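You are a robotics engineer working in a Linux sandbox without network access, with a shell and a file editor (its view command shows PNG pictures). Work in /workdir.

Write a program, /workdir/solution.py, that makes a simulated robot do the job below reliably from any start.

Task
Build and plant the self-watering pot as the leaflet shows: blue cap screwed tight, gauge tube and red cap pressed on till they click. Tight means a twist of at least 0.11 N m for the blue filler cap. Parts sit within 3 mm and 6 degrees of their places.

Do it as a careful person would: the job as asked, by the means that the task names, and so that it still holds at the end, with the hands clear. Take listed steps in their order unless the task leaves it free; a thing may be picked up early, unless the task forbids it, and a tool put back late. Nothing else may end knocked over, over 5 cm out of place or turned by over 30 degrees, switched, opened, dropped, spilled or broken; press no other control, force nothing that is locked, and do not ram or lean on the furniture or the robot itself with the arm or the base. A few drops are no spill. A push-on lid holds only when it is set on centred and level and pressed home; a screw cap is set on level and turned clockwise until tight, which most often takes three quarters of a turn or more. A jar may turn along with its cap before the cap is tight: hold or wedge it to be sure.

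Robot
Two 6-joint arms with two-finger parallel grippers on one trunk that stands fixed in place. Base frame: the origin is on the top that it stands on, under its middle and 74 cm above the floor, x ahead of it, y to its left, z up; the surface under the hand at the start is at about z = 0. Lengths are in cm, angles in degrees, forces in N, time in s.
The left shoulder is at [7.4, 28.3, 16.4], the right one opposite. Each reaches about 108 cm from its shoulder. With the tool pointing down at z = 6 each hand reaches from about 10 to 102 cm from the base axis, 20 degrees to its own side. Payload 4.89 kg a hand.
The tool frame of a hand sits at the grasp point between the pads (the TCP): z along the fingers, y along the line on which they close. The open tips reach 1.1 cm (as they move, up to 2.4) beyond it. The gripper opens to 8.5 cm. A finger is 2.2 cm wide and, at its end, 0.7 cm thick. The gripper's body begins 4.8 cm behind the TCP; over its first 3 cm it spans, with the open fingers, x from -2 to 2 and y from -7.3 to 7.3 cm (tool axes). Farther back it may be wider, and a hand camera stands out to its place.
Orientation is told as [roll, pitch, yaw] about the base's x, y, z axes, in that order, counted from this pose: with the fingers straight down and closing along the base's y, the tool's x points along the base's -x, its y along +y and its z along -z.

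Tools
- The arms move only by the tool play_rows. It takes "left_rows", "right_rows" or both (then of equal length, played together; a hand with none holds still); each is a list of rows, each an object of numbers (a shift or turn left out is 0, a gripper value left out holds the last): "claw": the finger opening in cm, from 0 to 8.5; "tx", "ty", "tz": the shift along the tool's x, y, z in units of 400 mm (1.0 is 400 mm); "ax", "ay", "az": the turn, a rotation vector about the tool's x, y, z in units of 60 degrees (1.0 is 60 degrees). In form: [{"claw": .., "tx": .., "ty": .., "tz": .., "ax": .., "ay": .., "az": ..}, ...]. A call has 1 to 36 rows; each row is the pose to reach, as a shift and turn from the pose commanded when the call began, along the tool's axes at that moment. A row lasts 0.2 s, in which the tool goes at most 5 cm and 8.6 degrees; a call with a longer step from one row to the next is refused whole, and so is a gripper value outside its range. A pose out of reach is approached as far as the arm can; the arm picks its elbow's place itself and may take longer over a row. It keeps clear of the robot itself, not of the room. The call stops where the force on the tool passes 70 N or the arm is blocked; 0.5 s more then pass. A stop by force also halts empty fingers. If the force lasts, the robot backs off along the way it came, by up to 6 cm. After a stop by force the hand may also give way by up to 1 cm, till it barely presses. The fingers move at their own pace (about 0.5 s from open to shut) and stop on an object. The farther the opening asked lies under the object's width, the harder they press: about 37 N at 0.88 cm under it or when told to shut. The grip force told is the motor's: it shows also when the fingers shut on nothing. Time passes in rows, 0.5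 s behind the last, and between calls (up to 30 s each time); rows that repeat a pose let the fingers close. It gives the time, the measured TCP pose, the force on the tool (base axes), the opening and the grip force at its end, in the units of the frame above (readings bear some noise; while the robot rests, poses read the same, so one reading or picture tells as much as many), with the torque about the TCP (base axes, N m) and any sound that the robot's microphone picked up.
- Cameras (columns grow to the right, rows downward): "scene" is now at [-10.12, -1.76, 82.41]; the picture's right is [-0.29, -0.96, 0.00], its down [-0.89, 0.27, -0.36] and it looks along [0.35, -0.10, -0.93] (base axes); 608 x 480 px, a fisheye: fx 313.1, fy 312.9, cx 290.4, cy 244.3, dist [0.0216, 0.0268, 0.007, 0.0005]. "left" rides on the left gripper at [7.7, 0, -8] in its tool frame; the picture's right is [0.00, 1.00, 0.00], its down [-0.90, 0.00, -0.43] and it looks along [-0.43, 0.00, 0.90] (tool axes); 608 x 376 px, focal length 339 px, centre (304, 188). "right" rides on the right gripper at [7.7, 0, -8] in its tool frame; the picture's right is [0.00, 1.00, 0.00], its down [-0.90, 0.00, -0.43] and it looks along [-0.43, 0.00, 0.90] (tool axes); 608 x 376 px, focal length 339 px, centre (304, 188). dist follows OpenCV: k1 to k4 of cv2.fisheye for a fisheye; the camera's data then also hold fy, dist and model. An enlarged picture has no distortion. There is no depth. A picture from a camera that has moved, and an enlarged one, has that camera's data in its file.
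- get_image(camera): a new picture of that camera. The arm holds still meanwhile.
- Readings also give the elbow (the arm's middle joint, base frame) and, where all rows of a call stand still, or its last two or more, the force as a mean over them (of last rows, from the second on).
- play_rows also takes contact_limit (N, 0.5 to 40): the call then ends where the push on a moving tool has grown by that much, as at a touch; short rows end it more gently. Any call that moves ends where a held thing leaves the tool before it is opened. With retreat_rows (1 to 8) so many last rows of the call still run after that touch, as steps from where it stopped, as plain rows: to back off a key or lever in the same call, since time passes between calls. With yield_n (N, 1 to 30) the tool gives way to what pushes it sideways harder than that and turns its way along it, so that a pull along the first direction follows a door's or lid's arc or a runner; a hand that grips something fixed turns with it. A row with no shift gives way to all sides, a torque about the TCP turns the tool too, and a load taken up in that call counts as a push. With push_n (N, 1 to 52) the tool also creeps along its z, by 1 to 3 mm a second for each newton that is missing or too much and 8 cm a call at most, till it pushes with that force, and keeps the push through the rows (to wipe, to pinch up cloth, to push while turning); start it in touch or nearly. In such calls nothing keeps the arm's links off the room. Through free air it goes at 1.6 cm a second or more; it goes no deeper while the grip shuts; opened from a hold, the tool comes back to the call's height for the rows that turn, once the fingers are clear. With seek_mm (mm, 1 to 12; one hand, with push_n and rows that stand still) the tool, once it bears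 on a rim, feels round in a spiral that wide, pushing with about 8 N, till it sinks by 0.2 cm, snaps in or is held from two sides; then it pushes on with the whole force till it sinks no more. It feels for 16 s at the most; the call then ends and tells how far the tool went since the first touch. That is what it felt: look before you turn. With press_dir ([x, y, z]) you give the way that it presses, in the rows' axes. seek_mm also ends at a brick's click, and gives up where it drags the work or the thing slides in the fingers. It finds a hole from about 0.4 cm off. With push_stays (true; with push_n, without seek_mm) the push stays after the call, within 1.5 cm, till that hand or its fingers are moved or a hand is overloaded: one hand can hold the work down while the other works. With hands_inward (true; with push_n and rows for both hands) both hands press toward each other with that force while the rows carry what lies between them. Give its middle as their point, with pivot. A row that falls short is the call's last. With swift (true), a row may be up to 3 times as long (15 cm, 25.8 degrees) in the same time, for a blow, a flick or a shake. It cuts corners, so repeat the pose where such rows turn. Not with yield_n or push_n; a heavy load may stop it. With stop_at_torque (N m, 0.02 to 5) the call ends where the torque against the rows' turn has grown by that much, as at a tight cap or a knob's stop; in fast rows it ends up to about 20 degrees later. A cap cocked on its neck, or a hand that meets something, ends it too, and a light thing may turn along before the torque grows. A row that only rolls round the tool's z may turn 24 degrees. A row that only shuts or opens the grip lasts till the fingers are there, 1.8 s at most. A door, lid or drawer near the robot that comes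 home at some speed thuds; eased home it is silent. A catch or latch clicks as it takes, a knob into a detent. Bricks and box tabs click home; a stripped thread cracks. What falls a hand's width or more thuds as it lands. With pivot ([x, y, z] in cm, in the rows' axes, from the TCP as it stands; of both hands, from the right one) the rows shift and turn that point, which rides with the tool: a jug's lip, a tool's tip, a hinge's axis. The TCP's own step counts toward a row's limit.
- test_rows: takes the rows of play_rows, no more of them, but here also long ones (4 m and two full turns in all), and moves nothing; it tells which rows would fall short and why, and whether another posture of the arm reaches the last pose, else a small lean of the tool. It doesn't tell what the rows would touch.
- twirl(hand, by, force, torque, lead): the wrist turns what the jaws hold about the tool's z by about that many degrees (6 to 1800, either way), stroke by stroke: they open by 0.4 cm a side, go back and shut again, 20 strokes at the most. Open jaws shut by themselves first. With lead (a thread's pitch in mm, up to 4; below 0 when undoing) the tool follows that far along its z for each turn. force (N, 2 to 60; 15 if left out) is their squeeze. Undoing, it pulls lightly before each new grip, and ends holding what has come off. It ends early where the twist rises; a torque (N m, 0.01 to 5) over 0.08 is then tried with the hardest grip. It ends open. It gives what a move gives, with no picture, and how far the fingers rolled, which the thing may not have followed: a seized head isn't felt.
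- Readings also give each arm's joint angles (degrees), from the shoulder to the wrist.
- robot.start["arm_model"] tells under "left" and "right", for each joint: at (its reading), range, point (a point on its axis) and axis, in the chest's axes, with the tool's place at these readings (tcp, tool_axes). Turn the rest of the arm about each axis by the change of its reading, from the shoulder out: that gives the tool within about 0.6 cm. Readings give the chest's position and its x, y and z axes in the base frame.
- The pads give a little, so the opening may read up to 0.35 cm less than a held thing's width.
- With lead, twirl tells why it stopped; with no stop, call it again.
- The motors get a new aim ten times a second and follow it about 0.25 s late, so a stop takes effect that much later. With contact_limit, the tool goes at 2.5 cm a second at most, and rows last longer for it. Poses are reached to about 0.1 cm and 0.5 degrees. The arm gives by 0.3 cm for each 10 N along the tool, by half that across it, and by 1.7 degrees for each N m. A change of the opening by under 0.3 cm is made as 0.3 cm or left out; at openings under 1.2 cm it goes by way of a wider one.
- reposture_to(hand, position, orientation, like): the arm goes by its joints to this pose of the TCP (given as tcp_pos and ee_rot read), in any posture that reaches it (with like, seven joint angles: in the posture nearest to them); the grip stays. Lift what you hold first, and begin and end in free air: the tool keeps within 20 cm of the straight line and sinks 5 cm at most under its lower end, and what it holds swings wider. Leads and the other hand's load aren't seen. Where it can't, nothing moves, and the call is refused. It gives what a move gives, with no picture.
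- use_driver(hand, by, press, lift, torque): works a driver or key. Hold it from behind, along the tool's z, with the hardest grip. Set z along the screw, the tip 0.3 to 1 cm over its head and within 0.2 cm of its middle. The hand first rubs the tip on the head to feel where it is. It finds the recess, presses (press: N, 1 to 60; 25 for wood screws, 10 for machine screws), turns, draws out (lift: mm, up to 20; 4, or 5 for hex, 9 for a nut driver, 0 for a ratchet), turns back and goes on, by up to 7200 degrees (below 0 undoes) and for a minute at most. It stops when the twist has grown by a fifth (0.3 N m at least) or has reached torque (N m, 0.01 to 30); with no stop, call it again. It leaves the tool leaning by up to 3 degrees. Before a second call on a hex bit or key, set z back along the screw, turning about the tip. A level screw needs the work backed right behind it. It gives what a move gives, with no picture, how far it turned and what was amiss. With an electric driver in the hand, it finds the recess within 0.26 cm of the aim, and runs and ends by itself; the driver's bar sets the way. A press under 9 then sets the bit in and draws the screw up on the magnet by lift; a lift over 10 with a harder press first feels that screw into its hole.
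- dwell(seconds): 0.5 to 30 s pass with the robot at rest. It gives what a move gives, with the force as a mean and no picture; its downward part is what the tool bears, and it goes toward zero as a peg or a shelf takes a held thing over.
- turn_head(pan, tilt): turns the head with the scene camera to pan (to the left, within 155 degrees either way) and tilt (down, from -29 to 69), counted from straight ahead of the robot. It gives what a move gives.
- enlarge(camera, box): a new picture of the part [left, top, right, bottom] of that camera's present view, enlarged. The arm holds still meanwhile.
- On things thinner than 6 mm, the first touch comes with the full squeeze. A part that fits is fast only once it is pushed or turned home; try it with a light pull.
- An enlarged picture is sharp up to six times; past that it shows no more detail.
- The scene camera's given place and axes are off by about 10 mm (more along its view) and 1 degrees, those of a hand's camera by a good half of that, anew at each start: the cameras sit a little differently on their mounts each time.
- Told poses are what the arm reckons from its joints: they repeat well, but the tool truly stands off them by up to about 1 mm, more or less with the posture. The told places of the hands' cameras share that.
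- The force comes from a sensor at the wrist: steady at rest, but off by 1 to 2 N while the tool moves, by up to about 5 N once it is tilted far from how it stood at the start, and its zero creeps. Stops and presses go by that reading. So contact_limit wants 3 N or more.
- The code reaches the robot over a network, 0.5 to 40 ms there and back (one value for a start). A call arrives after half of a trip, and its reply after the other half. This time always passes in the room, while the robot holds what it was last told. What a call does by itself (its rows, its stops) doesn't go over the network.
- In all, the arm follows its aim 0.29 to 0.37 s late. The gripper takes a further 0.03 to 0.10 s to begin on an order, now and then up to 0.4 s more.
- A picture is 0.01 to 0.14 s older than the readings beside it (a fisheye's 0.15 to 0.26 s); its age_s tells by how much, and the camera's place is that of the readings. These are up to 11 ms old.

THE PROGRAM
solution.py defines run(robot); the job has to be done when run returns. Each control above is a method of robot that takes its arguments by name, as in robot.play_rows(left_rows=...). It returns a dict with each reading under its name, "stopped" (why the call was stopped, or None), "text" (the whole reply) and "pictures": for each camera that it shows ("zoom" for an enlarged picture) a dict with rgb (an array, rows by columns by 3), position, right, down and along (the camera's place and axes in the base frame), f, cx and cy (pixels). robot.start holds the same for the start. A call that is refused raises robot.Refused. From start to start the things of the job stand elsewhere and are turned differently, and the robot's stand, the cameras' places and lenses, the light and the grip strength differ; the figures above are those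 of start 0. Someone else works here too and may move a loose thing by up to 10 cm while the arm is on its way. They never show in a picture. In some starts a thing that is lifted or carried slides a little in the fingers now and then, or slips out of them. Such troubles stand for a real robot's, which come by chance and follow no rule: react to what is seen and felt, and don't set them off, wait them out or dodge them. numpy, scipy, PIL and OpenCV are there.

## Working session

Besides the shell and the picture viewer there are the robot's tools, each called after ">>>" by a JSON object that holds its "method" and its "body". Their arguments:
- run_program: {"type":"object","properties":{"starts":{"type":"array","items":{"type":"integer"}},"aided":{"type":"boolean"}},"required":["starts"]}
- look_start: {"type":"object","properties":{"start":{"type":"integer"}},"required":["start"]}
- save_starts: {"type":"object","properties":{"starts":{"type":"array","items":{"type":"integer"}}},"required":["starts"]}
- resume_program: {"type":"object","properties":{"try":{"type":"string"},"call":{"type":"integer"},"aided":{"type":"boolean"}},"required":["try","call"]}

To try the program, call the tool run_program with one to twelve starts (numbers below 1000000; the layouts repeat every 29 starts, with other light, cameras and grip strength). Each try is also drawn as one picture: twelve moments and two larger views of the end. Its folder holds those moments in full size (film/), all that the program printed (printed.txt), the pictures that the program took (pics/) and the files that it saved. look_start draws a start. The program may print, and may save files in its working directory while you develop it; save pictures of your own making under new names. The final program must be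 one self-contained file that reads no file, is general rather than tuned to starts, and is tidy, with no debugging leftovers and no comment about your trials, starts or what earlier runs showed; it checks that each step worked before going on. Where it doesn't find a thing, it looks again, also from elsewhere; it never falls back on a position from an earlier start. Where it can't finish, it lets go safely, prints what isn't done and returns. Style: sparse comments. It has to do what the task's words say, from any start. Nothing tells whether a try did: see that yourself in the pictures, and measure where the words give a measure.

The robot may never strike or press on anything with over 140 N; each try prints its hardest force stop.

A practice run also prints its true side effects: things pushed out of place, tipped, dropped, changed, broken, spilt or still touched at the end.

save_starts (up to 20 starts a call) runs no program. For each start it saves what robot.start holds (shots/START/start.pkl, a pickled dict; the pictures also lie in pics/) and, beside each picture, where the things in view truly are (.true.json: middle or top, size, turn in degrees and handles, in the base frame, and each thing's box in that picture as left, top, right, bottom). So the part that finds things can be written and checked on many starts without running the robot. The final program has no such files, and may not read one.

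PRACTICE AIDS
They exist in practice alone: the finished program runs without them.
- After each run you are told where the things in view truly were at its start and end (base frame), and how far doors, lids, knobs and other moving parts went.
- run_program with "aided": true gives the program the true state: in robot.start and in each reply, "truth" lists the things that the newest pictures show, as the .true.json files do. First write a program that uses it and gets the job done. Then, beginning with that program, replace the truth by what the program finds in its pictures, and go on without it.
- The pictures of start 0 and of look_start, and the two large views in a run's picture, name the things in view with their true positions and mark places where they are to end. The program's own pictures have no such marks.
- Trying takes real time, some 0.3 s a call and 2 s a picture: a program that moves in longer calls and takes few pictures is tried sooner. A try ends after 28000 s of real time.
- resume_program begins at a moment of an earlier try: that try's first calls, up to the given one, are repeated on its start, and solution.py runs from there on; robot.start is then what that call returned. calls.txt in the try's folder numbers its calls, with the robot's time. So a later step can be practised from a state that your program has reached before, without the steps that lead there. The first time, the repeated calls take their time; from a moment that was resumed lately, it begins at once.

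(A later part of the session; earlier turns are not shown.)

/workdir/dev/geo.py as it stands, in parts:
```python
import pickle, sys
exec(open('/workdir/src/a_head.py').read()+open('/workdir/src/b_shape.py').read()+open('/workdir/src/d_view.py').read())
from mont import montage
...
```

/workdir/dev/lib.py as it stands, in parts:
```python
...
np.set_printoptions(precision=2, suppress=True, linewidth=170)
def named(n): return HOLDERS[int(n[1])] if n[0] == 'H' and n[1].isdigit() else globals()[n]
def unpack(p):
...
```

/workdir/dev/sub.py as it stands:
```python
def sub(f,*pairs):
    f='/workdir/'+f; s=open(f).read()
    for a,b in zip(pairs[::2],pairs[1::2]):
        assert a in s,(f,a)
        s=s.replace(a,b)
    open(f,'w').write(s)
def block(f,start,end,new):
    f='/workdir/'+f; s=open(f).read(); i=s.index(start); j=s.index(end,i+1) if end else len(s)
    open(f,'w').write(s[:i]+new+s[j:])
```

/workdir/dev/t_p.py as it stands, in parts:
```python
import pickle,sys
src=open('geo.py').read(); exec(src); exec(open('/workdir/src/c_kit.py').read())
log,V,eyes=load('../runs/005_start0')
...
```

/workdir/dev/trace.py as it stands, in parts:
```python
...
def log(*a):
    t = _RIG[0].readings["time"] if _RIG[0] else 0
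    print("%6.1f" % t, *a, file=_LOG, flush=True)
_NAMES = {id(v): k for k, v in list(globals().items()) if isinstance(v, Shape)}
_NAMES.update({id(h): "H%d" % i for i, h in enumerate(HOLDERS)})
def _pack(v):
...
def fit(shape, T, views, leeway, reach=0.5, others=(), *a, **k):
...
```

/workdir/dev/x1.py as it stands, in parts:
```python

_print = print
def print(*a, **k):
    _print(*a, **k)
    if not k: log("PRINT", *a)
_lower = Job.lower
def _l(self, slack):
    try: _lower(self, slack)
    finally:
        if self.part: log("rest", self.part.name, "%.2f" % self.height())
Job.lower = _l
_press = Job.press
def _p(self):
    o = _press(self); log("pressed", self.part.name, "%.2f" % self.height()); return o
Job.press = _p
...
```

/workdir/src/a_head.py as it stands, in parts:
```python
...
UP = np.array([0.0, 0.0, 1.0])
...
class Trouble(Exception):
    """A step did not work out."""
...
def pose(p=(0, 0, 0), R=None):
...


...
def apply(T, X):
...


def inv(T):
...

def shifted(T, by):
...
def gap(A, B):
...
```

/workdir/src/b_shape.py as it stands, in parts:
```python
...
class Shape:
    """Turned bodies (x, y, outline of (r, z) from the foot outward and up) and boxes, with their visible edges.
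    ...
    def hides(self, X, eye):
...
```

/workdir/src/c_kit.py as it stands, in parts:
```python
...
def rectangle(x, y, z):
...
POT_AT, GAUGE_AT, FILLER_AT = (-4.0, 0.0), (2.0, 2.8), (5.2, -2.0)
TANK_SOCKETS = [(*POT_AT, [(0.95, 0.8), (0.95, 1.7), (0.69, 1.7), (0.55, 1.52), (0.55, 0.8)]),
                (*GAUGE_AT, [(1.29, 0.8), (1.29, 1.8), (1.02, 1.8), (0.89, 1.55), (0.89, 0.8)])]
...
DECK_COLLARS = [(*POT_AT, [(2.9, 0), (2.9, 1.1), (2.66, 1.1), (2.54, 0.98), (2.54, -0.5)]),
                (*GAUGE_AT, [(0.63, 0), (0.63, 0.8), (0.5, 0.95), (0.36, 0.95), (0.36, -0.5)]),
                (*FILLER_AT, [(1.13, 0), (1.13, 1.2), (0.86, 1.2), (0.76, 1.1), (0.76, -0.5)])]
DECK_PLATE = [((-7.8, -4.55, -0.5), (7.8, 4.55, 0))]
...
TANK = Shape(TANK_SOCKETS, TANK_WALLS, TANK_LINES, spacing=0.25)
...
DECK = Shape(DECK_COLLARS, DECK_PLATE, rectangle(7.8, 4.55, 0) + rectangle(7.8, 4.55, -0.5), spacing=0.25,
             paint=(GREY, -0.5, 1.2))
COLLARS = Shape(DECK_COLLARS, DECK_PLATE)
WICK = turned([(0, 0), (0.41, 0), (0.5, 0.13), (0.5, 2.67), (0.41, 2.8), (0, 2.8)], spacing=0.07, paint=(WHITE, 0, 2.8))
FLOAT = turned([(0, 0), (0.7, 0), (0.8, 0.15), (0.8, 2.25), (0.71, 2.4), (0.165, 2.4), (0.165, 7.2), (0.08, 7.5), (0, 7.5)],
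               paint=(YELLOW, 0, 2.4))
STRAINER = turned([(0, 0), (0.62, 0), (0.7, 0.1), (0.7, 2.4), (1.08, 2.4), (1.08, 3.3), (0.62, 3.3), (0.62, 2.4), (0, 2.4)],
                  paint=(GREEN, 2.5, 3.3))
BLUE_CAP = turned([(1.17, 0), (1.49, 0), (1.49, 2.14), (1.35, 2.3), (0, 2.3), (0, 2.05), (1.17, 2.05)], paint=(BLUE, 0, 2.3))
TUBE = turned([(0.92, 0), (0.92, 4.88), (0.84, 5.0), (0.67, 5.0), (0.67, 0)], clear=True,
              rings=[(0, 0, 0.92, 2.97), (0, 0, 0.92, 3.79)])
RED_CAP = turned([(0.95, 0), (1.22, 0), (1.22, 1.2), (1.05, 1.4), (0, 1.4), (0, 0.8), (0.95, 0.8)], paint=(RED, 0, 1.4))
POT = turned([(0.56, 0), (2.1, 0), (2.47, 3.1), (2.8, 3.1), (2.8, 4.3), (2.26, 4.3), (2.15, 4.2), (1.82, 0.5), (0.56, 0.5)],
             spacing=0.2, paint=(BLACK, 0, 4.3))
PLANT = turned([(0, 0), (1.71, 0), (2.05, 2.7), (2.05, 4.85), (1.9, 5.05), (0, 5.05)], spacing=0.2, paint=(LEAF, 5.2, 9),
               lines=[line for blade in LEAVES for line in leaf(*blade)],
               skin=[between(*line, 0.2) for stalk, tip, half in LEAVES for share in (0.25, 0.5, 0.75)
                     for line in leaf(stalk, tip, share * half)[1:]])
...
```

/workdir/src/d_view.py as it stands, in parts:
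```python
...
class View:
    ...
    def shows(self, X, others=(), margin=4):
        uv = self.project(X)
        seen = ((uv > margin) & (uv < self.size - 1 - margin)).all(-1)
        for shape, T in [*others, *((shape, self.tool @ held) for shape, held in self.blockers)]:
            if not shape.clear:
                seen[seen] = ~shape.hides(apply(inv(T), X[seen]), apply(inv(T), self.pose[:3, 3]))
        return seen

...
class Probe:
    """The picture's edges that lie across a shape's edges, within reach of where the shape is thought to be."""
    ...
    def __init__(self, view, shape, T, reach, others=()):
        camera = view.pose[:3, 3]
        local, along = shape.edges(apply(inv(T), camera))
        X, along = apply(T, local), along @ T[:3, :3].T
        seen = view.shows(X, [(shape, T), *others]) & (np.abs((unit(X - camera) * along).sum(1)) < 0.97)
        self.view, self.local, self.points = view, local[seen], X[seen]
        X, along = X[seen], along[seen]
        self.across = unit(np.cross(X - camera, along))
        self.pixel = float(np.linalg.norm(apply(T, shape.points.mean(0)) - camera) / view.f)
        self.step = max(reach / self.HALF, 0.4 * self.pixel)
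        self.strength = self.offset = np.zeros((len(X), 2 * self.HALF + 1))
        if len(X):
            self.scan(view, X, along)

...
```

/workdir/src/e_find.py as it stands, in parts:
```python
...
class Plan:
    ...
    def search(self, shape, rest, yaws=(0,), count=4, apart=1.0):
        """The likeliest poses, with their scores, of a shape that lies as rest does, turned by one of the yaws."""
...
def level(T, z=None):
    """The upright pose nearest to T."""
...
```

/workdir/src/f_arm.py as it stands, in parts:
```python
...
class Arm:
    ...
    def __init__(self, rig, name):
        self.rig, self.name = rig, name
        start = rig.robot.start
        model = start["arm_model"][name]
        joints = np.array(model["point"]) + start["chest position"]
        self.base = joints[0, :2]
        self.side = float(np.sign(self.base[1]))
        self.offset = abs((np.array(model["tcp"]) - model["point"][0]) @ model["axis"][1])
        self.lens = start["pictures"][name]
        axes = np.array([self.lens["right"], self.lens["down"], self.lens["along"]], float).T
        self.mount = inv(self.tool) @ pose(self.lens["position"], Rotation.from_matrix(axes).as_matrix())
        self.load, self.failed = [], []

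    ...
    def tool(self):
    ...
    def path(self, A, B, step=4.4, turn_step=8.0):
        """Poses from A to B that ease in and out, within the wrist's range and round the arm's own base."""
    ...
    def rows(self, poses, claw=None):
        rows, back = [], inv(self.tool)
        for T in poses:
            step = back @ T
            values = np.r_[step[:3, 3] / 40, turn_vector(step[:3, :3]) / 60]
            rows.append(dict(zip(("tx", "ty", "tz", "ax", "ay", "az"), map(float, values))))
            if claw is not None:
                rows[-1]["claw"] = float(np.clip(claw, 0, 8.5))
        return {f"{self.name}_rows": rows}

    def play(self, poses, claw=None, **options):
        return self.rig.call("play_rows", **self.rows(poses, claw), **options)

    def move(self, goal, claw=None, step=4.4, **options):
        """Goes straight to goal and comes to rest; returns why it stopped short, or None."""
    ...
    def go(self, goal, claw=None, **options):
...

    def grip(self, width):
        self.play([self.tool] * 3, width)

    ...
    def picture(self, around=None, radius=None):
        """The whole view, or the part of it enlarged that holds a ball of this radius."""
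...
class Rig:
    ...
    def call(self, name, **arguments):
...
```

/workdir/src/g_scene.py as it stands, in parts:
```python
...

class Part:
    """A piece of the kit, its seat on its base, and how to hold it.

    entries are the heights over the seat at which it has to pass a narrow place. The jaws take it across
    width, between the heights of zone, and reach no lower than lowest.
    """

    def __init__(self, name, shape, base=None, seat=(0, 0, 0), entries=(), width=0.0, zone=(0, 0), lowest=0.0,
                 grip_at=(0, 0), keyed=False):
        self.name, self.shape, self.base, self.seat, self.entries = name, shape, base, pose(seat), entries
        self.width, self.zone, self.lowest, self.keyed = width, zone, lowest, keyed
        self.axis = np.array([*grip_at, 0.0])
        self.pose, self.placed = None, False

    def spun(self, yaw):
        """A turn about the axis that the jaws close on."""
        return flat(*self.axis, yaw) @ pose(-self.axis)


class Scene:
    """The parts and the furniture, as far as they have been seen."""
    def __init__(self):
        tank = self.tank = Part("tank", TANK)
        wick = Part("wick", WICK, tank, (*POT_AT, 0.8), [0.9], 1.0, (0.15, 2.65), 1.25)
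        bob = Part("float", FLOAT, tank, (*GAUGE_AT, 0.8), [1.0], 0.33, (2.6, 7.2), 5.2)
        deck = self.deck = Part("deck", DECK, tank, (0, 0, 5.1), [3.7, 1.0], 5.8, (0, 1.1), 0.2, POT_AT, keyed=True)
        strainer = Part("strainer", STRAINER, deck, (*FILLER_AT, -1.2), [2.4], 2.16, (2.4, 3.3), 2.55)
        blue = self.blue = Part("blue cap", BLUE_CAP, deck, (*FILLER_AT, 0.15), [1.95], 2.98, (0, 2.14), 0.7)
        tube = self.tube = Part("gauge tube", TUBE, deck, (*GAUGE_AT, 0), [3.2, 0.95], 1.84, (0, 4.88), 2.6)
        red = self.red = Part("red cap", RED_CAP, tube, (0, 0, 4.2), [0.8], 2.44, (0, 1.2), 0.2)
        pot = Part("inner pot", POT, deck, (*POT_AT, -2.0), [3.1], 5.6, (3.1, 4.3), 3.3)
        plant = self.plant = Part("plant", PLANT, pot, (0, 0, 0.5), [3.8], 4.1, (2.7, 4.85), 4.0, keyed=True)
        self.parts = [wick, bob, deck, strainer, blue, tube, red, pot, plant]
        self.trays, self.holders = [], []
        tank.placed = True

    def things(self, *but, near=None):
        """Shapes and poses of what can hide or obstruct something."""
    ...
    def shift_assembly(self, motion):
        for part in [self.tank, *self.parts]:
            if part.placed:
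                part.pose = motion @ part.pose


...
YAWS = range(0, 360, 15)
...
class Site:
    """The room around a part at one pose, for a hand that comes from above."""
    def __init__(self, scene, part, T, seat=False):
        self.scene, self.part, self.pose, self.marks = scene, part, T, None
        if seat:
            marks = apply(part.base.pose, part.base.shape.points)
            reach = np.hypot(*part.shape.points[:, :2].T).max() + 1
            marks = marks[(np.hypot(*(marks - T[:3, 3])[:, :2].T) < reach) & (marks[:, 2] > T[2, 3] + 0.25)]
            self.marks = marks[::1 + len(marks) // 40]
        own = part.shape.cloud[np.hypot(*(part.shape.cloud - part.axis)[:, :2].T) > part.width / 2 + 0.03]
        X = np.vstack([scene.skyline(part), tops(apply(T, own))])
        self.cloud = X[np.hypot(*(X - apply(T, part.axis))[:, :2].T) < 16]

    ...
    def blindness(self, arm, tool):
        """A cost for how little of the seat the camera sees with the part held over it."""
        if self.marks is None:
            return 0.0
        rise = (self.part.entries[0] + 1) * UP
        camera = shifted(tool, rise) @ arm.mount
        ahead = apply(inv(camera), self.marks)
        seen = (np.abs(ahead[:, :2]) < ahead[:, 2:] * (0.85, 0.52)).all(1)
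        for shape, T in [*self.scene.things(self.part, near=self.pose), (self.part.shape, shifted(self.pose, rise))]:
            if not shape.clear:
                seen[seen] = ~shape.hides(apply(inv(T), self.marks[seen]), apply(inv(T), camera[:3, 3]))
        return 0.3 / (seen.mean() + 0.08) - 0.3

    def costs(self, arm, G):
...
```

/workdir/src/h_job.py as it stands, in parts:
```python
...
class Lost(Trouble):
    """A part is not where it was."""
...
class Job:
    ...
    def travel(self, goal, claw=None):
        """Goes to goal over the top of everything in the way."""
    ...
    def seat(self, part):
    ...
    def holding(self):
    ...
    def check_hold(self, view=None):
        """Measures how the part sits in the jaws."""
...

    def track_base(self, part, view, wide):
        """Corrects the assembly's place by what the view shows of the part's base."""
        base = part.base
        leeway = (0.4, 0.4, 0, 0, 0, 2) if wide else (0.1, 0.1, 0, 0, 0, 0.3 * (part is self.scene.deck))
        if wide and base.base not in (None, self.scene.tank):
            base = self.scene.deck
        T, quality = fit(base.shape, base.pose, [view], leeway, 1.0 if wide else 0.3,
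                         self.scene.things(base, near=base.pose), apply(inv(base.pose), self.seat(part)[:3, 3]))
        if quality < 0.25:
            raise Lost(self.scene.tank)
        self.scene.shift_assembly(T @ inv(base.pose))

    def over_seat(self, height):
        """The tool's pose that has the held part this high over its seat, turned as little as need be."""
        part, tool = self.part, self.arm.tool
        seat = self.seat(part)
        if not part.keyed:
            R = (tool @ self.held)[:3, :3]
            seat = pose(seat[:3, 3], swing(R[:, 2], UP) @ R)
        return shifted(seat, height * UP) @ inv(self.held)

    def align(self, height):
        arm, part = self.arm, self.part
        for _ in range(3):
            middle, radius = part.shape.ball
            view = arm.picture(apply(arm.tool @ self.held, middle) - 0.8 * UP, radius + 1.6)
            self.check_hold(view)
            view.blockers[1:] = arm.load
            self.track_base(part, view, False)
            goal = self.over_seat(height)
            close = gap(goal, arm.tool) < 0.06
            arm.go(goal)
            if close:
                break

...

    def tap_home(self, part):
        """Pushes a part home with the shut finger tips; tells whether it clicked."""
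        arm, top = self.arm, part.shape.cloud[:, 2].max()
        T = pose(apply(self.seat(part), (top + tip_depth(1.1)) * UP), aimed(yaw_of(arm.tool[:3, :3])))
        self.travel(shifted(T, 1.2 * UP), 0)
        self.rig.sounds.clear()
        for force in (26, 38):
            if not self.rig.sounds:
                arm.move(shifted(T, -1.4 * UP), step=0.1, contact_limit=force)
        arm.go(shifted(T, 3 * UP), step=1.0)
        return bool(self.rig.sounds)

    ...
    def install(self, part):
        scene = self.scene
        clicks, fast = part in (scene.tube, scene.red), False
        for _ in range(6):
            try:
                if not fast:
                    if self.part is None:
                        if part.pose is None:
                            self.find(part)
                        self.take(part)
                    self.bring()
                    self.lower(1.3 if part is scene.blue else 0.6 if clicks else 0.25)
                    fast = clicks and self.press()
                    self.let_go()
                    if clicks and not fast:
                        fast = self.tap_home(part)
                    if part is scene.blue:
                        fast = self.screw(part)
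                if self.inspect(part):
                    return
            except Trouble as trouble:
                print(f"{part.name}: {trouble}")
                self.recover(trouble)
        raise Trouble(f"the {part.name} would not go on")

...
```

```bash
cd /workdir && cat > /tmp/e.py <<'EOF'
exec(open('/workdir/dev/sub.py').read())
sub('src/d_view.py', """            if not shape.clear:
                seen[seen] = ~shape.hides(apply(inv(T), X[seen]), apply(inv(T), self.pose[:3, 3]))
""", """            seen[seen] = ~shape.hides(apply(inv(T), X[seen]), apply(inv(T), self.pose[:3, 3]))
""", "seen = view.shows(X, [(shape, T), *others]) &", "seen = view.shows(X, [*others, *[(shape, T)] * (not shape.clear)]) &")
sub('src/g_scene.py', """            if not shape.clear:
                seen[seen] = ~shape.hides(apply(inv(T), self.marks[seen]), apply(inv(T), camera[:3, 3]))
""", """            seen[seen] = ~shape.hides(apply(inv(T), self.marks[seen]), apply(inv(T), camera[:3, 3]))
""", "part.pose = motion @ part.pose", "part.pose = level(motion @ part.pose)",
"""            marks = apply(part.base.pose, part.base.shape.points)
            reach = np.hypot(*part.shape.points[:, :2].T).max() + 1
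            marks = marks[(np.hypot(*(marks - T[:3, 3])[:, :2].T) < reach) & (marks[:, 2] > T[2, 3] + 0.25)]
            self.marks = marks[::1 + len(marks) // 40]
""", """            marks = part.mouth.points[part.mouth.points[:, 2] > part.mouth.points[:, 2].max() - 0.25]
            self.marks = apply(part.base.pose, marks[::1 + len(marks) // 40])
""",
"rise = (self.part.entries[0] + 1) * UP", "rise = (self.part.entries[0] + 2) * UP")
block('src/g_scene.py', "class Part:", "    def spun(", '''class Part:
    """A piece of the kit, its seat on its base, and how to hold it.

    mouth is the piece of the base that takes it, and entries are the heights over the seat at which it passes a
    narrow place. The jaws take it across width, between the heights of zone, and reach no lower than lowest.
    """

    def __init__(self, name, shape, base=None, mouth=None, seat=(0, 0, 0), entries=(), width=0.0, zone=(0, 0),
                 lowest=0.0, grip_at=(0, 0), keyed=False):
        self.name, self.shape, self.base, self.mouth = name, shape, base, mouth
        self.seat, self.entries, self.width, self.zone, self.lowest = pose(seat), entries, width, zone, lowest
        self.axis, self.keyed = np.array([*grip_at, 0.0]), keyed
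        self.pose, self.placed = None, False

''')
block('src/g_scene.py', """        tank = self.tank = Part(""", "        self.parts = [", '''        sockets, collars = ([Shape([lathe], spacing=0.06) for lathe in lathes] for lathes in (TANK_SOCKETS, DECK_COLLARS))
        tank = self.tank = Part("tank", TANK)
        wick = Part("wick", WICK, tank, sockets[0], (*POT_AT, 0.8), [0.9], 1.0, (0.15, 2.65), 1.25)
        bob = Part("float", FLOAT, tank, sockets[1], (*GAUGE_AT, 0.8), [1.0], 0.33, (2.6, 7.2), 5.2)
        deck = self.deck = Part("deck", DECK, tank, TANK, (0, 0, 5.1), [3.7, 1.0], 5.8, (0, 1.1), 0.2, POT_AT, keyed=True)
        strainer = Part("strainer", STRAINER, deck, collars[2], (*FILLER_AT, -1.2), [2.4], 2.16, (2.4, 3.3), 2.55)
        blue = self.blue = Part("blue cap", BLUE_CAP, deck, collars[2], (*FILLER_AT, 0.15), [1.95], 2.98, (0, 2.14), 0.7)
        tube = self.tube = Part("gauge tube", TUBE, deck, collars[1], (*GAUGE_AT, 0), [3.2, 0.95], 1.84, (0, 4.88), 2.6)
        red = self.red = Part("red cap", RED_CAP, tube, TUBE, (0, 0, 4.2), [0.8], 2.44, (0, 1.2), 0.2)
        pot = Part("inner pot", POT, deck, collars[0], (*POT_AT, -1.95), [3.1], 5.6, (3.1, 4.3), 3.3)
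        plant = self.plant = Part("plant", PLANT, pot, POT, (0, 0, 0.5), [3.8], 4.1, (2.7, 4.85), 4.0, keyed=True)
''')
sub('src/c_kit.py', "COLLARS = Shape(DECK_COLLARS, DECK_PLATE)\n", """COLLARS = Shape(DECK_COLLARS, DECK_PLATE)
DECK_IN_TANK = Shape(DECK_COLLARS, DECK_PLATE, rectangle(8.5, 5.25, 0.5) + rectangle(8.1, 4.85, 0.5), spacing=0.2)
""")
sub('src/f_arm.py', "self.load, self.failed = [], []", "self.load, self.failed, self.short = [], [], np.zeros(3)",
"rows, back = [], inv(self.tool)", "rows, back = [], inv(shifted(self.tool, self.short))",
"""        return self.rig.call("play_rows", **self.rows(poses, claw), **options)
""", """        \"\"\"Plays poses as rows. These count from the last aim, which the joints' friction leaves a little way off.\"\"\"
        reply = self.rig.call("play_rows", **self.rows(poses, claw), **options)
        short = (poses[-1] - self.tool)[:3, 3]
        self.short = 0.7 * short * (not reply["stopped"] and np.linalg.norm(short) < 0.15)
        return reply
""", "self.play([self.tool] * 3, width)", "self.play([shifted(self.tool, self.short)] * 3, width)",
"""    def grip(self, width):""", """    def push(self, depth, force):
        \"\"\"Goes straight down till the push has grown by force, or by depth at the most; tells whether it has.\"\"\"
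        start = shifted(self.tool, self.short)
        poses = self.path(start, shifted(start, -depth * UP), max(0.12, depth / 30))
        return bool(self.play(poses + poses[-1:] * 2, contact_limit=force)["stopped"])

    def grip(self, width):""")
block('src/h_job.py', "    def track_base(", "    def over_seat(", '''    def track_assembly(self, part, view):
        """Corrects the assembly's place by a wide view of it."""
        scene = self.scene
        base, shape = (scene.deck, DECK_IN_TANK) if scene.deck.placed else (scene.tank, TANK)
        T, quality = fit(shape, base.pose, [view], (0.4, 0.4, 0, 0, 0, 2), 1.0, scene.things(base, near=base.pose))
        if quality < 0.35:
            raise Lost(scene.tank)
        scene.shift_assembly(T @ inv(base.pose))

    def track_mouth(self, part, view):
        """Corrects the assembly's place by what a close view shows of the opening that takes the part."""
        scene, base = self.scene, part.base
        others = [thing for thing in scene.things(near=base.pose) if thing[0] is not part.mouth]
        if len(Probe(view, part.mouth, base.pose, 0.1, others).points) >= 30:
            T, quality = fit(part.mouth, base.pose, [view], (0.1, 0.1, 0, 0, 0, 0.3 * (part is scene.deck)), 0.3, others)
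            if quality > 0.35:
                scene.shift_assembly(T @ inv(base.pose))

''')
block('src/h_job.py', "    def align(", "    def tap_home(", '''    def sight(self):
        """Looks at the held part and the mouth under it."""
        arm, part = self.arm, self.part
        middle, radius = part.shape.ball
        held, mouth = apply(arm.tool @ self.held, middle), apply(self.seat(part), part.entries[-1] * UP)
        view = arm.picture((held + mouth) / 2, max(radius + 1, (radius + np.linalg.norm(held - mouth)) / 2 + 1.5))
        self.check_hold(view)
        view.blockers[1:] = arm.load
        self.track_mouth(part, view)

    def align(self, height):
        for _ in range(4):
            self.sight()
            goal = self.over_seat(height)
            if gap(goal, self.arm.tool) < 0.05:
                break
            self.arm.go(goal)

    def bring(self):
        arm, part = self.arm, self.part
        site, G = Site(self.scene, part, self.seat(part), True), inv(self.held)
        if not part.keyed:
            G = part.spun(YAWS[site.costs(arm, G).argmin()]) @ G
        self.travel(shifted(site.pose @ G, (part.entries[0] + 3) * UP))
        self.track_assembly(part, arm.picture())

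    def height(self):
        """How high the held part is over its seat."""
        return (self.arm.tool @ self.held)[2, 3] - self.seat(self.part)[2, 3]

    def lower(self, slack):
        """Feeds the held part in till it rests no higher than slack over its seat."""
        arm, part = self.arm, self.part
        for entry in part.entries:
            if entry is not part.entries[0] and arm.push(self.height() - entry - 0.4, 4):
                break
            self.align(entry + 0.4)
        else:
            arm.push(self.height() + 0.4, 4)
        for _ in range(2):
            if self.height() > slack and self.holding():
                arm.play([arm.tool] * 3, push_n=9, seek_mm=2.5, press_dir=(-UP @ arm.tool[:3, :3]).tolist())
        if self.height() > slack:
            raise Trouble(f"the {part.name} is caught {self.height():.1f} cm over its seat")

    def press(self):
        """Pushes the held part home; tells whether it clicked."""
        self.rig.sounds.clear()
        self.arm.push(self.height() + 1.0, 24)
        return bool(self.rig.sounds)

''')
sub('src/h_job.py', """        self.track_base(part, view, False)
        seat, others""", """        self.track_mouth(part, view)
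        seat, others""", "arm.move(shifted(T, -1.4 * UP), step=0.1, contact_limit=force)", "arm.push(arm.tool[2, 3] - T[2, 3] + 1.4, force)",
"self.lower(1.3 if part is scene.blue else 0.6 if clicks else 0.25)", "self.lower(1.3 if part is scene.blue else 0.4 if clicks else 0.25)")
sub('dev/trace.py', """_NAMES.update({id(h)""", """_Scene = Scene.__init__
def _si(self):
    _Scene(self)
    for i, p in enumerate(self.parts): _NAMES.setdefault(id(p.mouth), "M%d" % i)
Scene.__init__ = _si
_NAMES.update({id(h)""")
sub('dev/lib.py', "def named(n): return ", "_SC = Scene()\ndef named(n): return _SC.parts[int(n[1])].mouth if n[0] == 'M' and n[1].isdigit() else ")
EOF
python3 /tmp/e.py && dev/build.sh dev/trace.py dev/x1.py
cat > dev/summ.py <<'EOF'
import sys,glob,re
for d in sorted(glob.glob('/workdir/runs/%s_start*'%sys.argv[1]), key=lambda s:int(s.split('start')[1])):
    L=open(d+'/log.txt').read().splitlines()
    out=[]
    for l in L:
        w=l.split()
        if w[1]=='rest': out.append('%s:%s'%(w[2][:4],w[-1]))
        elif w[1]=='pressed': out.append('P'+w[-1])
        elif 'seek_mm' in l: out.append('SEEK')
        elif len(w)>3 and w[2]=='inspect': out.append('i'+w[4][1:]+'/'+re.search(r' d \[(.*?)\]',l).group(1).split()[2])
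        elif w[1]=='PRINT': out.append('['+' '.join(w[2:])[:60]+']')
        elif 'left the tool' in l: out.append('DROP')
    print(d.split('/')[-1],' '.join(out))
EOF
```

```text
1339 solution.py
```

>>> {"method": "run_program", "body": {"starts": [1,3,2,4,5,6,7,9]}}

```text
start 1: the program ran to its end; ended at 564 s after 340 calls; force stops 0; side effects: none; picture: runs/017_start1/film.png
truly, at the start (base frame, cm): pot tank middle [29.4, -0.5, 2.8], turned -120.0 degrees; yellow float middle [23.0, 32.0, 4.2], turned -90.0 degrees; grey deck middle [34.9, 24.9, 2.1], turned 40.0 degrees; green strainer middle [28.5, -39.4, 1.7], turned -143.0 degrees; black inner pot middle [36.0, -21.0, 2.6], turned -90.0 degrees; baby alocasia middle [35.3, -31.0, 4.5], turned -90.0 degrees; clear gauge tube middle [23.0, 25.5, 2.9], turned -90.0 degrees; red gauge cap middle [29.9, -22.9, 1.1], turned 128.0 degrees; self-watering pot leaflet middle [55.5, 3.0, 13.3], turned -90.0 degrees; tube plug middle [49.3, -57.0, 0.7], turned 90.0 degrees; tube plug middle [49.3, -58.9, 0.7], turned 90.0 degrees; teal planter tray middle [30.0, -26.0, 0.8], turned -90.0 degrees; tube plug middle [49.3, -60.8, 0.7], turned 90.0 degrees; tube plug middle [49.3, -62.7, 0.7], turned 90.0 degrees; blue planter tray middle [30.0, 32.0, 0.8], turned -90.0 degrees
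truly, at the end (base frame, cm): pot tank middle [29.4, -0.5, 2.8], turned -120.0 degrees; clay wick middle [31.5, 2.9, 2.2], turned -136.0 degrees; yellow float middle [30.8, -3.8, 4.6], turned -154.0 degrees; grey deck middle [29.4, -0.6, 5.5], turned -121.0 degrees; black inner pot middle [31.5, 2.9, 5.3], turned -60.0 degrees; baby alocasia middle [31.8, 2.8, 7.7], turned -120.0 degrees; blue filler cap middle [25.1, -4.0, 6.4], turned -2.0 degrees; clear gauge tube middle [30.8, -3.7, 7.6], turned -120.0 degrees; red gauge cap middle [30.8, -3.7, 10.0], turned 126.0 degrees; teal planter tray middle [30.0, -26.0, 0.8], turned -90.0 degrees; blue planter tray middle [30.0, 32.0, 0.8], turned -90.0 degrees; blue towel middle [21.9, 57.0, 2.0], its own corners [[20.0, 57.3, 0.1], [13.4, 52.8, 1.2], [30.0, 51.6, 1.5], [36.3, 53.4, 0.1]], 21% lying open
cpu 39

start 3: the program ran to its end; ended at 381 s after 219 calls; force stops 0; side effects: none; picture: runs/017_start3/film.png
truly, at the start (base frame, cm): pot tank middle [36.6, 1.8, 2.8], turned -97.0 degrees; grey deck middle [32.3, 32.9, 1.8], turned -101.0 degrees; green strainer middle [22.0, -10.2, 1.7], turned 119.0 degrees; black inner pot middle [35.0, -21.8, 2.6], turned -91.0 degrees; baby alocasia middle [34.1, -31.8, 4.5], turned -91.0 degrees; blue filler cap middle [26.5, -36.0, 1.6], turned 35.0 degrees; red gauge cap middle [26.9, -9.5, 0.7], turned -31.0 degrees; self-watering pot leaflet middle [55.5, 3.0, 13.3], turned -90.0 degrees; blue planter tray middle [30.0, 32.0, 0.8], turned -90.0 degrees; teal planter tray middle [28.9, -26.6, 0.8], turned -91.0 degrees
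truly, at the end (base frame, cm): pot tank middle [36.6, 1.8, 2.8], turned -97.0 degrees; yellow float middle [39.1, -0.6, 4.6], turned -130.0 degrees; grey deck middle [36.7, 1.9, 5.5], turned -98.0 degrees; green strainer middle [34.1, -3.0, 5.5], turned 113.0 degrees; black inner pot middle [35.0, -21.8, 2.6], turned -91.0 degrees; baby alocasia middle [34.1, -31.8, 4.5], turned -91.0 degrees; blue filler cap middle [34.0, -3.0, 6.4], turned 0.0 degrees; clear gauge tube middle [23.0, 25.5, 2.9], turned -90.0 degrees; red gauge cap middle [26.9, -9.5, 0.7], turned -31.0 degrees; self-watering pot leaflet middle [55.5, 3.0, 13.3], turned -90.0 degrees; teal planter tray middle [28.8, -26.6, 0.8], turned -91.0 degrees; blue planter tray middle [30.0, 32.0, 0.8], turned -90.0 degrees; blue towel middle [21.9, 57.0, 2.0], its own corners [[20.0, 57.3, 0.1], [13.4, 52.8, 1.2], [30.0, 51.6, 1.5], [36.3, 53.4, 0.1]], 21% lying open
wick: the wick is not where it was
trouble the blue cap would not go on
cpu 30

start 2: the program ran to its end; ended at 560 s after 337 calls; force stops 0; side effects: none; picture: runs/017_start2/film.png
truly, at the start (base frame, cm): pot tank middle [38.1, -2.2, 2.8], turned -95.0 degrees; grey deck middle [40.3, 26.2, 2.1], turned -40.0 degrees; green strainer middle [26.1, -9.7, 1.7], turned -32.0 degrees; black inner pot middle [41.0, -21.0, 2.6], turned -90.0 degrees; baby alocasia middle [40.3, -31.0, 4.5], turned -90.0 degrees; blue filler cap middle [27.6, -24.6, 1.6], turned -105.0 degrees; red gauge cap middle [32.8, -45.0, 0.7], turned 83.0 degrees; self-watering pot leaflet middle [60.5, 3.0, 13.3], turned -90.0 degrees; blue planter tray middle [35.0, 32.0, 0.8], turned -90.0 degrees; teal planter tray middle [35.0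, -26.0, 0.8], turned -90.0 degrees
truly, at the end (base frame, cm): pot tank middle [38.2, -2.1, 2.8], turned -95.0 degrees; clay wick middle [38.6, 1.8, 2.2], turned -155.0 degrees; yellow float middle [40.8, -4.4, 4.6], turned -142.0 degrees; grey deck middle [38.2, -2.1, 5.5], turned -95.0 degrees; black inner pot middle [38.6, 1.9, 5.3], turned -34.0 degrees; baby alocasia middle [38.9, 1.9, 7.7], turned -95.0 degrees; blue filler cap middle [35.8, -7.1, 6.4], turned -152.0 degrees; clear gauge tube middle [40.8, -4.3, 7.6], turned -94.0 degrees; red gauge cap middle [40.8, -4.3, 10.0], turned -166.0 degrees; teal planter tray middle [35.0, -26.0, 0.8], turned -90.0 degrees; blue planter tray middle [35.0, 32.0, 0.8], turned -90.0 degrees; blue towel middle [26.9, 57.0, 2.0], its own corners [[25.0, 57.3, 0.1], [18.5, 52.8, 1.2], [35.0, 51.6, 1.5], [41.3, 53.4, 0.1]], 21% lying open
red cap: the red cap is not where it was
cpu 38

start 4: the program ran to its end; ended at 564 s after 334 calls; force stops 0; side effects: none; picture: runs/017_start4/film.png
truly, at the start (base frame, cm): pot tank middle [36.8, 3.5, 2.8], turned 56.0 degrees; grey deck middle [41.0, 34.9, 2.1], turned 38.0 degrees; green strainer middle [32.4, -20.9, 2.1], turned 14.0 degrees; black inner pot middle [40.3, -20.5, 2.6], turned -93.0 degrees; baby alocasia middle [39.1, -30.5, 4.5], turned -93.0 degrees; blue filler cap middle [31.2, -15.8, 1.6], turned 32.0 degrees; red gauge cap middle [31.9, -32.5, 1.1], turned 133.0 degrees; self-watering pot leaflet middle [60.8, 3.6, 13.3], turned -91.0 degrees; teal planter tray middle [34.1, -25.2, 0.8], turned -93.0 degrees; blue planter tray middle [35.0, 32.0, 0.8], turned -90.0 degrees
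truly, at the end (base frame, cm): pot tank middle [36.8, 3.5, 2.8], turned 56.0 degrees; clay wick middle [34.7, 0.2, 2.2], turned -154.0 degrees; yellow float middle [35.7, 6.8, 4.6], turned 173.0 degrees; grey deck middle [36.9, 3.5, 5.5], turned 56.0 degrees; black inner pot middle [34.7, 0.3, 5.3], turned -67.0 degrees; baby alocasia middle [34.5, 0.5, 7.7], turned 56.0 degrees; blue filler cap middle [41.5, 6.7, 6.4], turned 1.0 degrees; clear gauge tube middle [35.7, 6.8, 7.6], turned -108.0 degrees; red gauge cap middle [35.7, 6.8, 10.0], turned 159.0 degrees; teal planter tray middle [34.1, -25.2, 0.8], turned -93.0 degrees; blue planter tray middle [35.0, 32.0, 0.8], turned -90.0 degrees; blue towel middle [26.9, 57.0, 2.0], its own corners [[25.0, 57.3, 0.1], [18.5, 52.8, 1.2], [35.0, 51.6, 1.5], [41.3, 53.4, 0.1]], 21% lying open
cpu 38

start 5: the program ran to its end; ended at 484 s after 387 calls; force stops 0; side effects: none; picture: runs/017_start5/film.png
truly, at the start (base frame, cm): pot tank middle [28.7, -0.1, 2.8], turned 73.0 degrees; grey deck middle [41.7, 34.2, 2.1], turned -170.0 degrees; green strainer middle [33.3, -16.4, 2.1], turned 65.0 degrees; black inner pot middle [41.0, -21.0, 2.6], turned -90.0 degrees; baby alocasia middle [40.3, -31.0, 4.5], turned -90.0 degrees; blue filler cap middle [24.7, -33.5, 1.6], turned -31.0 degrees; red gauge cap middle [27.5, -39.8, 0.7], turned -168.0 degrees; self-watering pot leaflet middle [60.5, 3.0, 13.3], turned -90.0 degrees; teal planter tray middle [35.0, -26.0, 0.8], turned -90.0 degrees; blue planter tray middle [35.0, 32.0, 0.8], turned -90.0 degrees
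truly, at the end (base frame, cm): pot tank middle [28.7, -0.1, 2.8], turned 73.0 degrees; clay wick middle [27.5, -3.9, 2.2], turned -152.0 degrees; yellow float middle [26.7, 2.7, 4.6], turned -171.0 degrees; grey deck middle [28.8, -0.1, 5.5], turned 73.0 degrees; black inner pot middle [41.0, -21.0, 2.6], turned -90.0 degrees; baby alocasia middle [40.3, -31.0, 4.5], turned -90.0 degrees; blue filler cap middle [32.2, 4.3, 6.4], turned -62.0 degrees; clear gauge tube middle [26.7, 2.7, 7.6], turned -106.0 degrees; blue planter tray middle [35.0, 32.0, 0.8], turned -90.0 degrees; blue towel middle [26.9, 57.0, 2.0], its own corners [[25.0, 57.3, 0.1], [18.5, 52.8, 1.2], [35.0, 51.6, 1.5], [41.3, 53.4, 0.1]], 21% lying open; drip tube middle [26.5, -57.0, 0.2]; teal planter tray middle [35.0, -26.0, 0.8], turned -90.0 degrees; drip tube middle [26.5, -58.9, 0.2]; drip tube middle [26.5, -60.8, 0.2]; drip tube middle [26.5, -62.7, 0.2]; drip tube middle [26.5, -64.6, 0.2]
red cap: the right hand did not get there (out of reach)
red cap: no way to grip the red cap
red cap: no way to grip the red cap
red cap: no way to grip the red cap
red cap: no way to grip the red cap
red cap: no way to grip the red cap
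trouble the red cap would not go on
cpu 42

start 6: the program ran to its end; ended at 569 s after 338 calls; force stops 0; side effects: none; picture: runs/017_start6/film.png
truly, at the start (base frame, cm): pot tank middle [39.9, 2.4, 2.8], turned -63.0 degrees; yellow float middle [28.0, 32.0, 4.2], turned -90.0 degrees; grey deck middle [37.7, 36.8, 2.1], turned 69.0 degrees; green strainer middle [32.3, -31.6, 2.1], turned -144.0 degrees; black inner pot middle [40.5, -20.9, 2.6], turned -89.0 degrees; baby alocasia middle [40.0, -30.9, 4.5], turned -89.0 degrees; blue filler cap middle [24.7, -36.8, 1.6], turned 44.0 degrees; clear gauge tube middle [28.0, 25.5, 2.9], turned -90.0 degrees; red gauge cap middle [34.0, -21.5, 1.1], turned -139.0 degrees; self-watering pot leaflet middle [61.3, 2.9, 13.3], turned -90.0 degrees; teal planter tray middle [34.6, -25.9, 0.8], turned -89.0 degrees; blue planter tray middle [35.0, 32.0, 0.8], turned -90.0 degrees
truly, at the end (base frame, cm): pot tank middle [39.9, 2.6, 2.8], turned -63.0 degrees; clay wick middle [38.1, 6.1, 2.2], turned -140.0 degrees; yellow float middle [43.3, 2.0, 4.6], turned -146.0 degrees; grey deck middle [39.9, 2.6, 5.5], turned -62.0 degrees; black inner pot middle [38.1, 6.2, 5.3], turned -14.0 degrees; baby alocasia middle [38.3, 6.4, 7.7], turned -63.0 degrees; blue filler cap middle [40.6, -2.9, 6.4], turned -164.0 degrees; clear gauge tube middle [43.3, 2.2, 7.6], turned -123.0 degrees; red gauge cap middle [43.3, 2.2, 10.0], turned -127.0 degrees; teal planter tray middle [34.6, -25.9, 0.8], turned -89.0 degrees; blue planter tray middle [35.0, 32.0, 0.8], turned -90.0 degrees; blue towel middle [26.9, 57.0, 2.0], its own corners [[25.0, 57.3, 0.1], [18.5, 52.8, 1.2], [35.0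, 51.6, 1.5], [41.3, 53.4, 0.1]], 21% lying open; drip tube middle [26.5, -57.0, 0.2]
cpu 37

start 7: the program ran to its end; ended at 557 s after 316 calls; force stops 0; side effects: none; picture: runs/017_start7/film.png
truly, at the start (base frame, cm): pot tank middle [25.5, 0.8, 2.8], turned 130.0 degrees; yellow float middle [23.0, 32.0, 4.2], turned -90.0 degrees; grey deck middle [37.5, 27.0, 2.1], turned 96.0 degrees; green strainer middle [24.6, -20.5, 2.1], turned 80.0 degrees; black inner pot middle [34.4, -19.8, 2.6], turned -88.0 degrees; baby alocasia middle [34.0, -29.8, 4.5], turned -88.0 degrees; blue filler cap middle [27.0, -29.4, 1.6], turned -167.0 degrees; clear gauge tube middle [23.0, 25.5, 2.9], turned -90.0 degrees; red gauge cap middle [27.0, -25.0, 1.1], turned -98.0 degrees; self-watering pot leaflet middle [56.0, 4.8, 13.3], turned -89.0 degrees; teal planter tray middle [28.5, -25.0, 0.8], turned -88.0 degrees; blue planter tray middle [30.0, 32.0, 0.8], turned -90.0 degrees
truly, at the end (base frame, cm): pot tank middle [25.5, 0.8, 2.8], turned 130.0 degrees; yellow float middle [22.2, 0.5, 4.6], turned -159.0 degrees; grey deck middle [25.6, 0.8, 5.5], turned 129.0 degrees; black inner pot middle [28.2, -2.3, 5.3], turned -78.0 degrees; baby alocasia middle [28.0, -2.5, 7.7], turned 129.0 degrees; blue filler cap middle [23.9, 6.0, 6.4], turned -153.0 degrees; clear gauge tube middle [22.2, 0.5, 7.6], turned -125.0 degrees; red gauge cap middle [22.2, 0.5, 10.0], turned -14.0 degrees; teal planter tray middle [28.5, -25.0, 0.8], turned -88.0 degrees; blue planter tray middle [30.0, 32.0, 0.8], turned -90.0 degrees; blue towel middle [21.9, 57.0, 2.0], its own corners [[20.0, 57.3, 0.1], [13.5, 52.8, 1.2], [30.0, 51.6, 1.5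], [36.3, 53.4, 0.1]], 21% lying open
cpu 37

start 9: the program ran to its end; ended at 366 s after 248 calls; force stops 0; side effects: none; picture: runs/017_start9/film.png
truly, at the start (base frame, cm): pot tank middle [32.0, 4.2, 2.8], turned -130.0 degrees; yellow float middle [28.0, 32.0, 4.2], turned -90.0 degrees; grey deck middle [41.1, 36.7, 2.1], turned 158.0 degrees; black inner pot middle [41.0, -21.0, 2.6], turned -90.0 degrees; baby alocasia middle [40.3, -31.0, 4.5], turned -90.0 degrees; clear gauge tube middle [28.0, 25.5, 2.9], turned -90.0 degrees; self-watering pot leaflet middle [60.5, 3.0, 13.3], turned -90.0 degrees; blue planter tray middle [35.0, 32.0, 0.8], turned -90.0 degrees; teal planter tray middle [35.0, -26.0, 0.8], turned -90.0 degrees
truly, at the end (base frame, cm): pot tank middle [32.0, 4.2, 2.8], turned -130.0 degrees; clay wick middle [34.6, 7.3, 2.2], turned -161.0 degrees; yellow float middle [32.9, 0.9, 4.6], turned -149.0 degrees; grey deck middle [32.1, 4.2, 5.5], turned -131.0 degrees; green strainer middle [35.2, -23.5, 1.4], turned -142.0 degrees; black inner pot middle [41.0, -21.0, 2.6], turned -90.0 degrees; baby alocasia middle [40.3, -31.0, 4.5], turned -90.0 degrees; blue filler cap middle [24.0, -45.2, 1.2], turned -54.0 degrees; clear gauge tube middle [28.0, 25.5, 2.9], turned -90.0 degrees; red gauge cap middle [33.0, -46.0, 0.7], turned 133.0 degrees; teal planter tray middle [35.0, -26.0, 0.8], turned -90.0 degrees; tube plug middle [54.3, -57.0, 0.7], turned 90.0 degrees; tube plug middle [54.3, -58.9, 0.7], turned 90.0 degrees; drip tube middle [26.5, -57.0, 0.2]; tube plug middle [54.3, -60.8, 0.7], turned 90.0 degrees; drip tube middle [26.5, -58.9, 0.2]
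strainer: the strainer is not where it was
strainer: the strainer was not found
strainer: the strainer was not found
strainer: the strainer was not found
strainer: the strainer was not found
strainer: the strainer was not found
trouble the strainer would not go on
cpu 32
```

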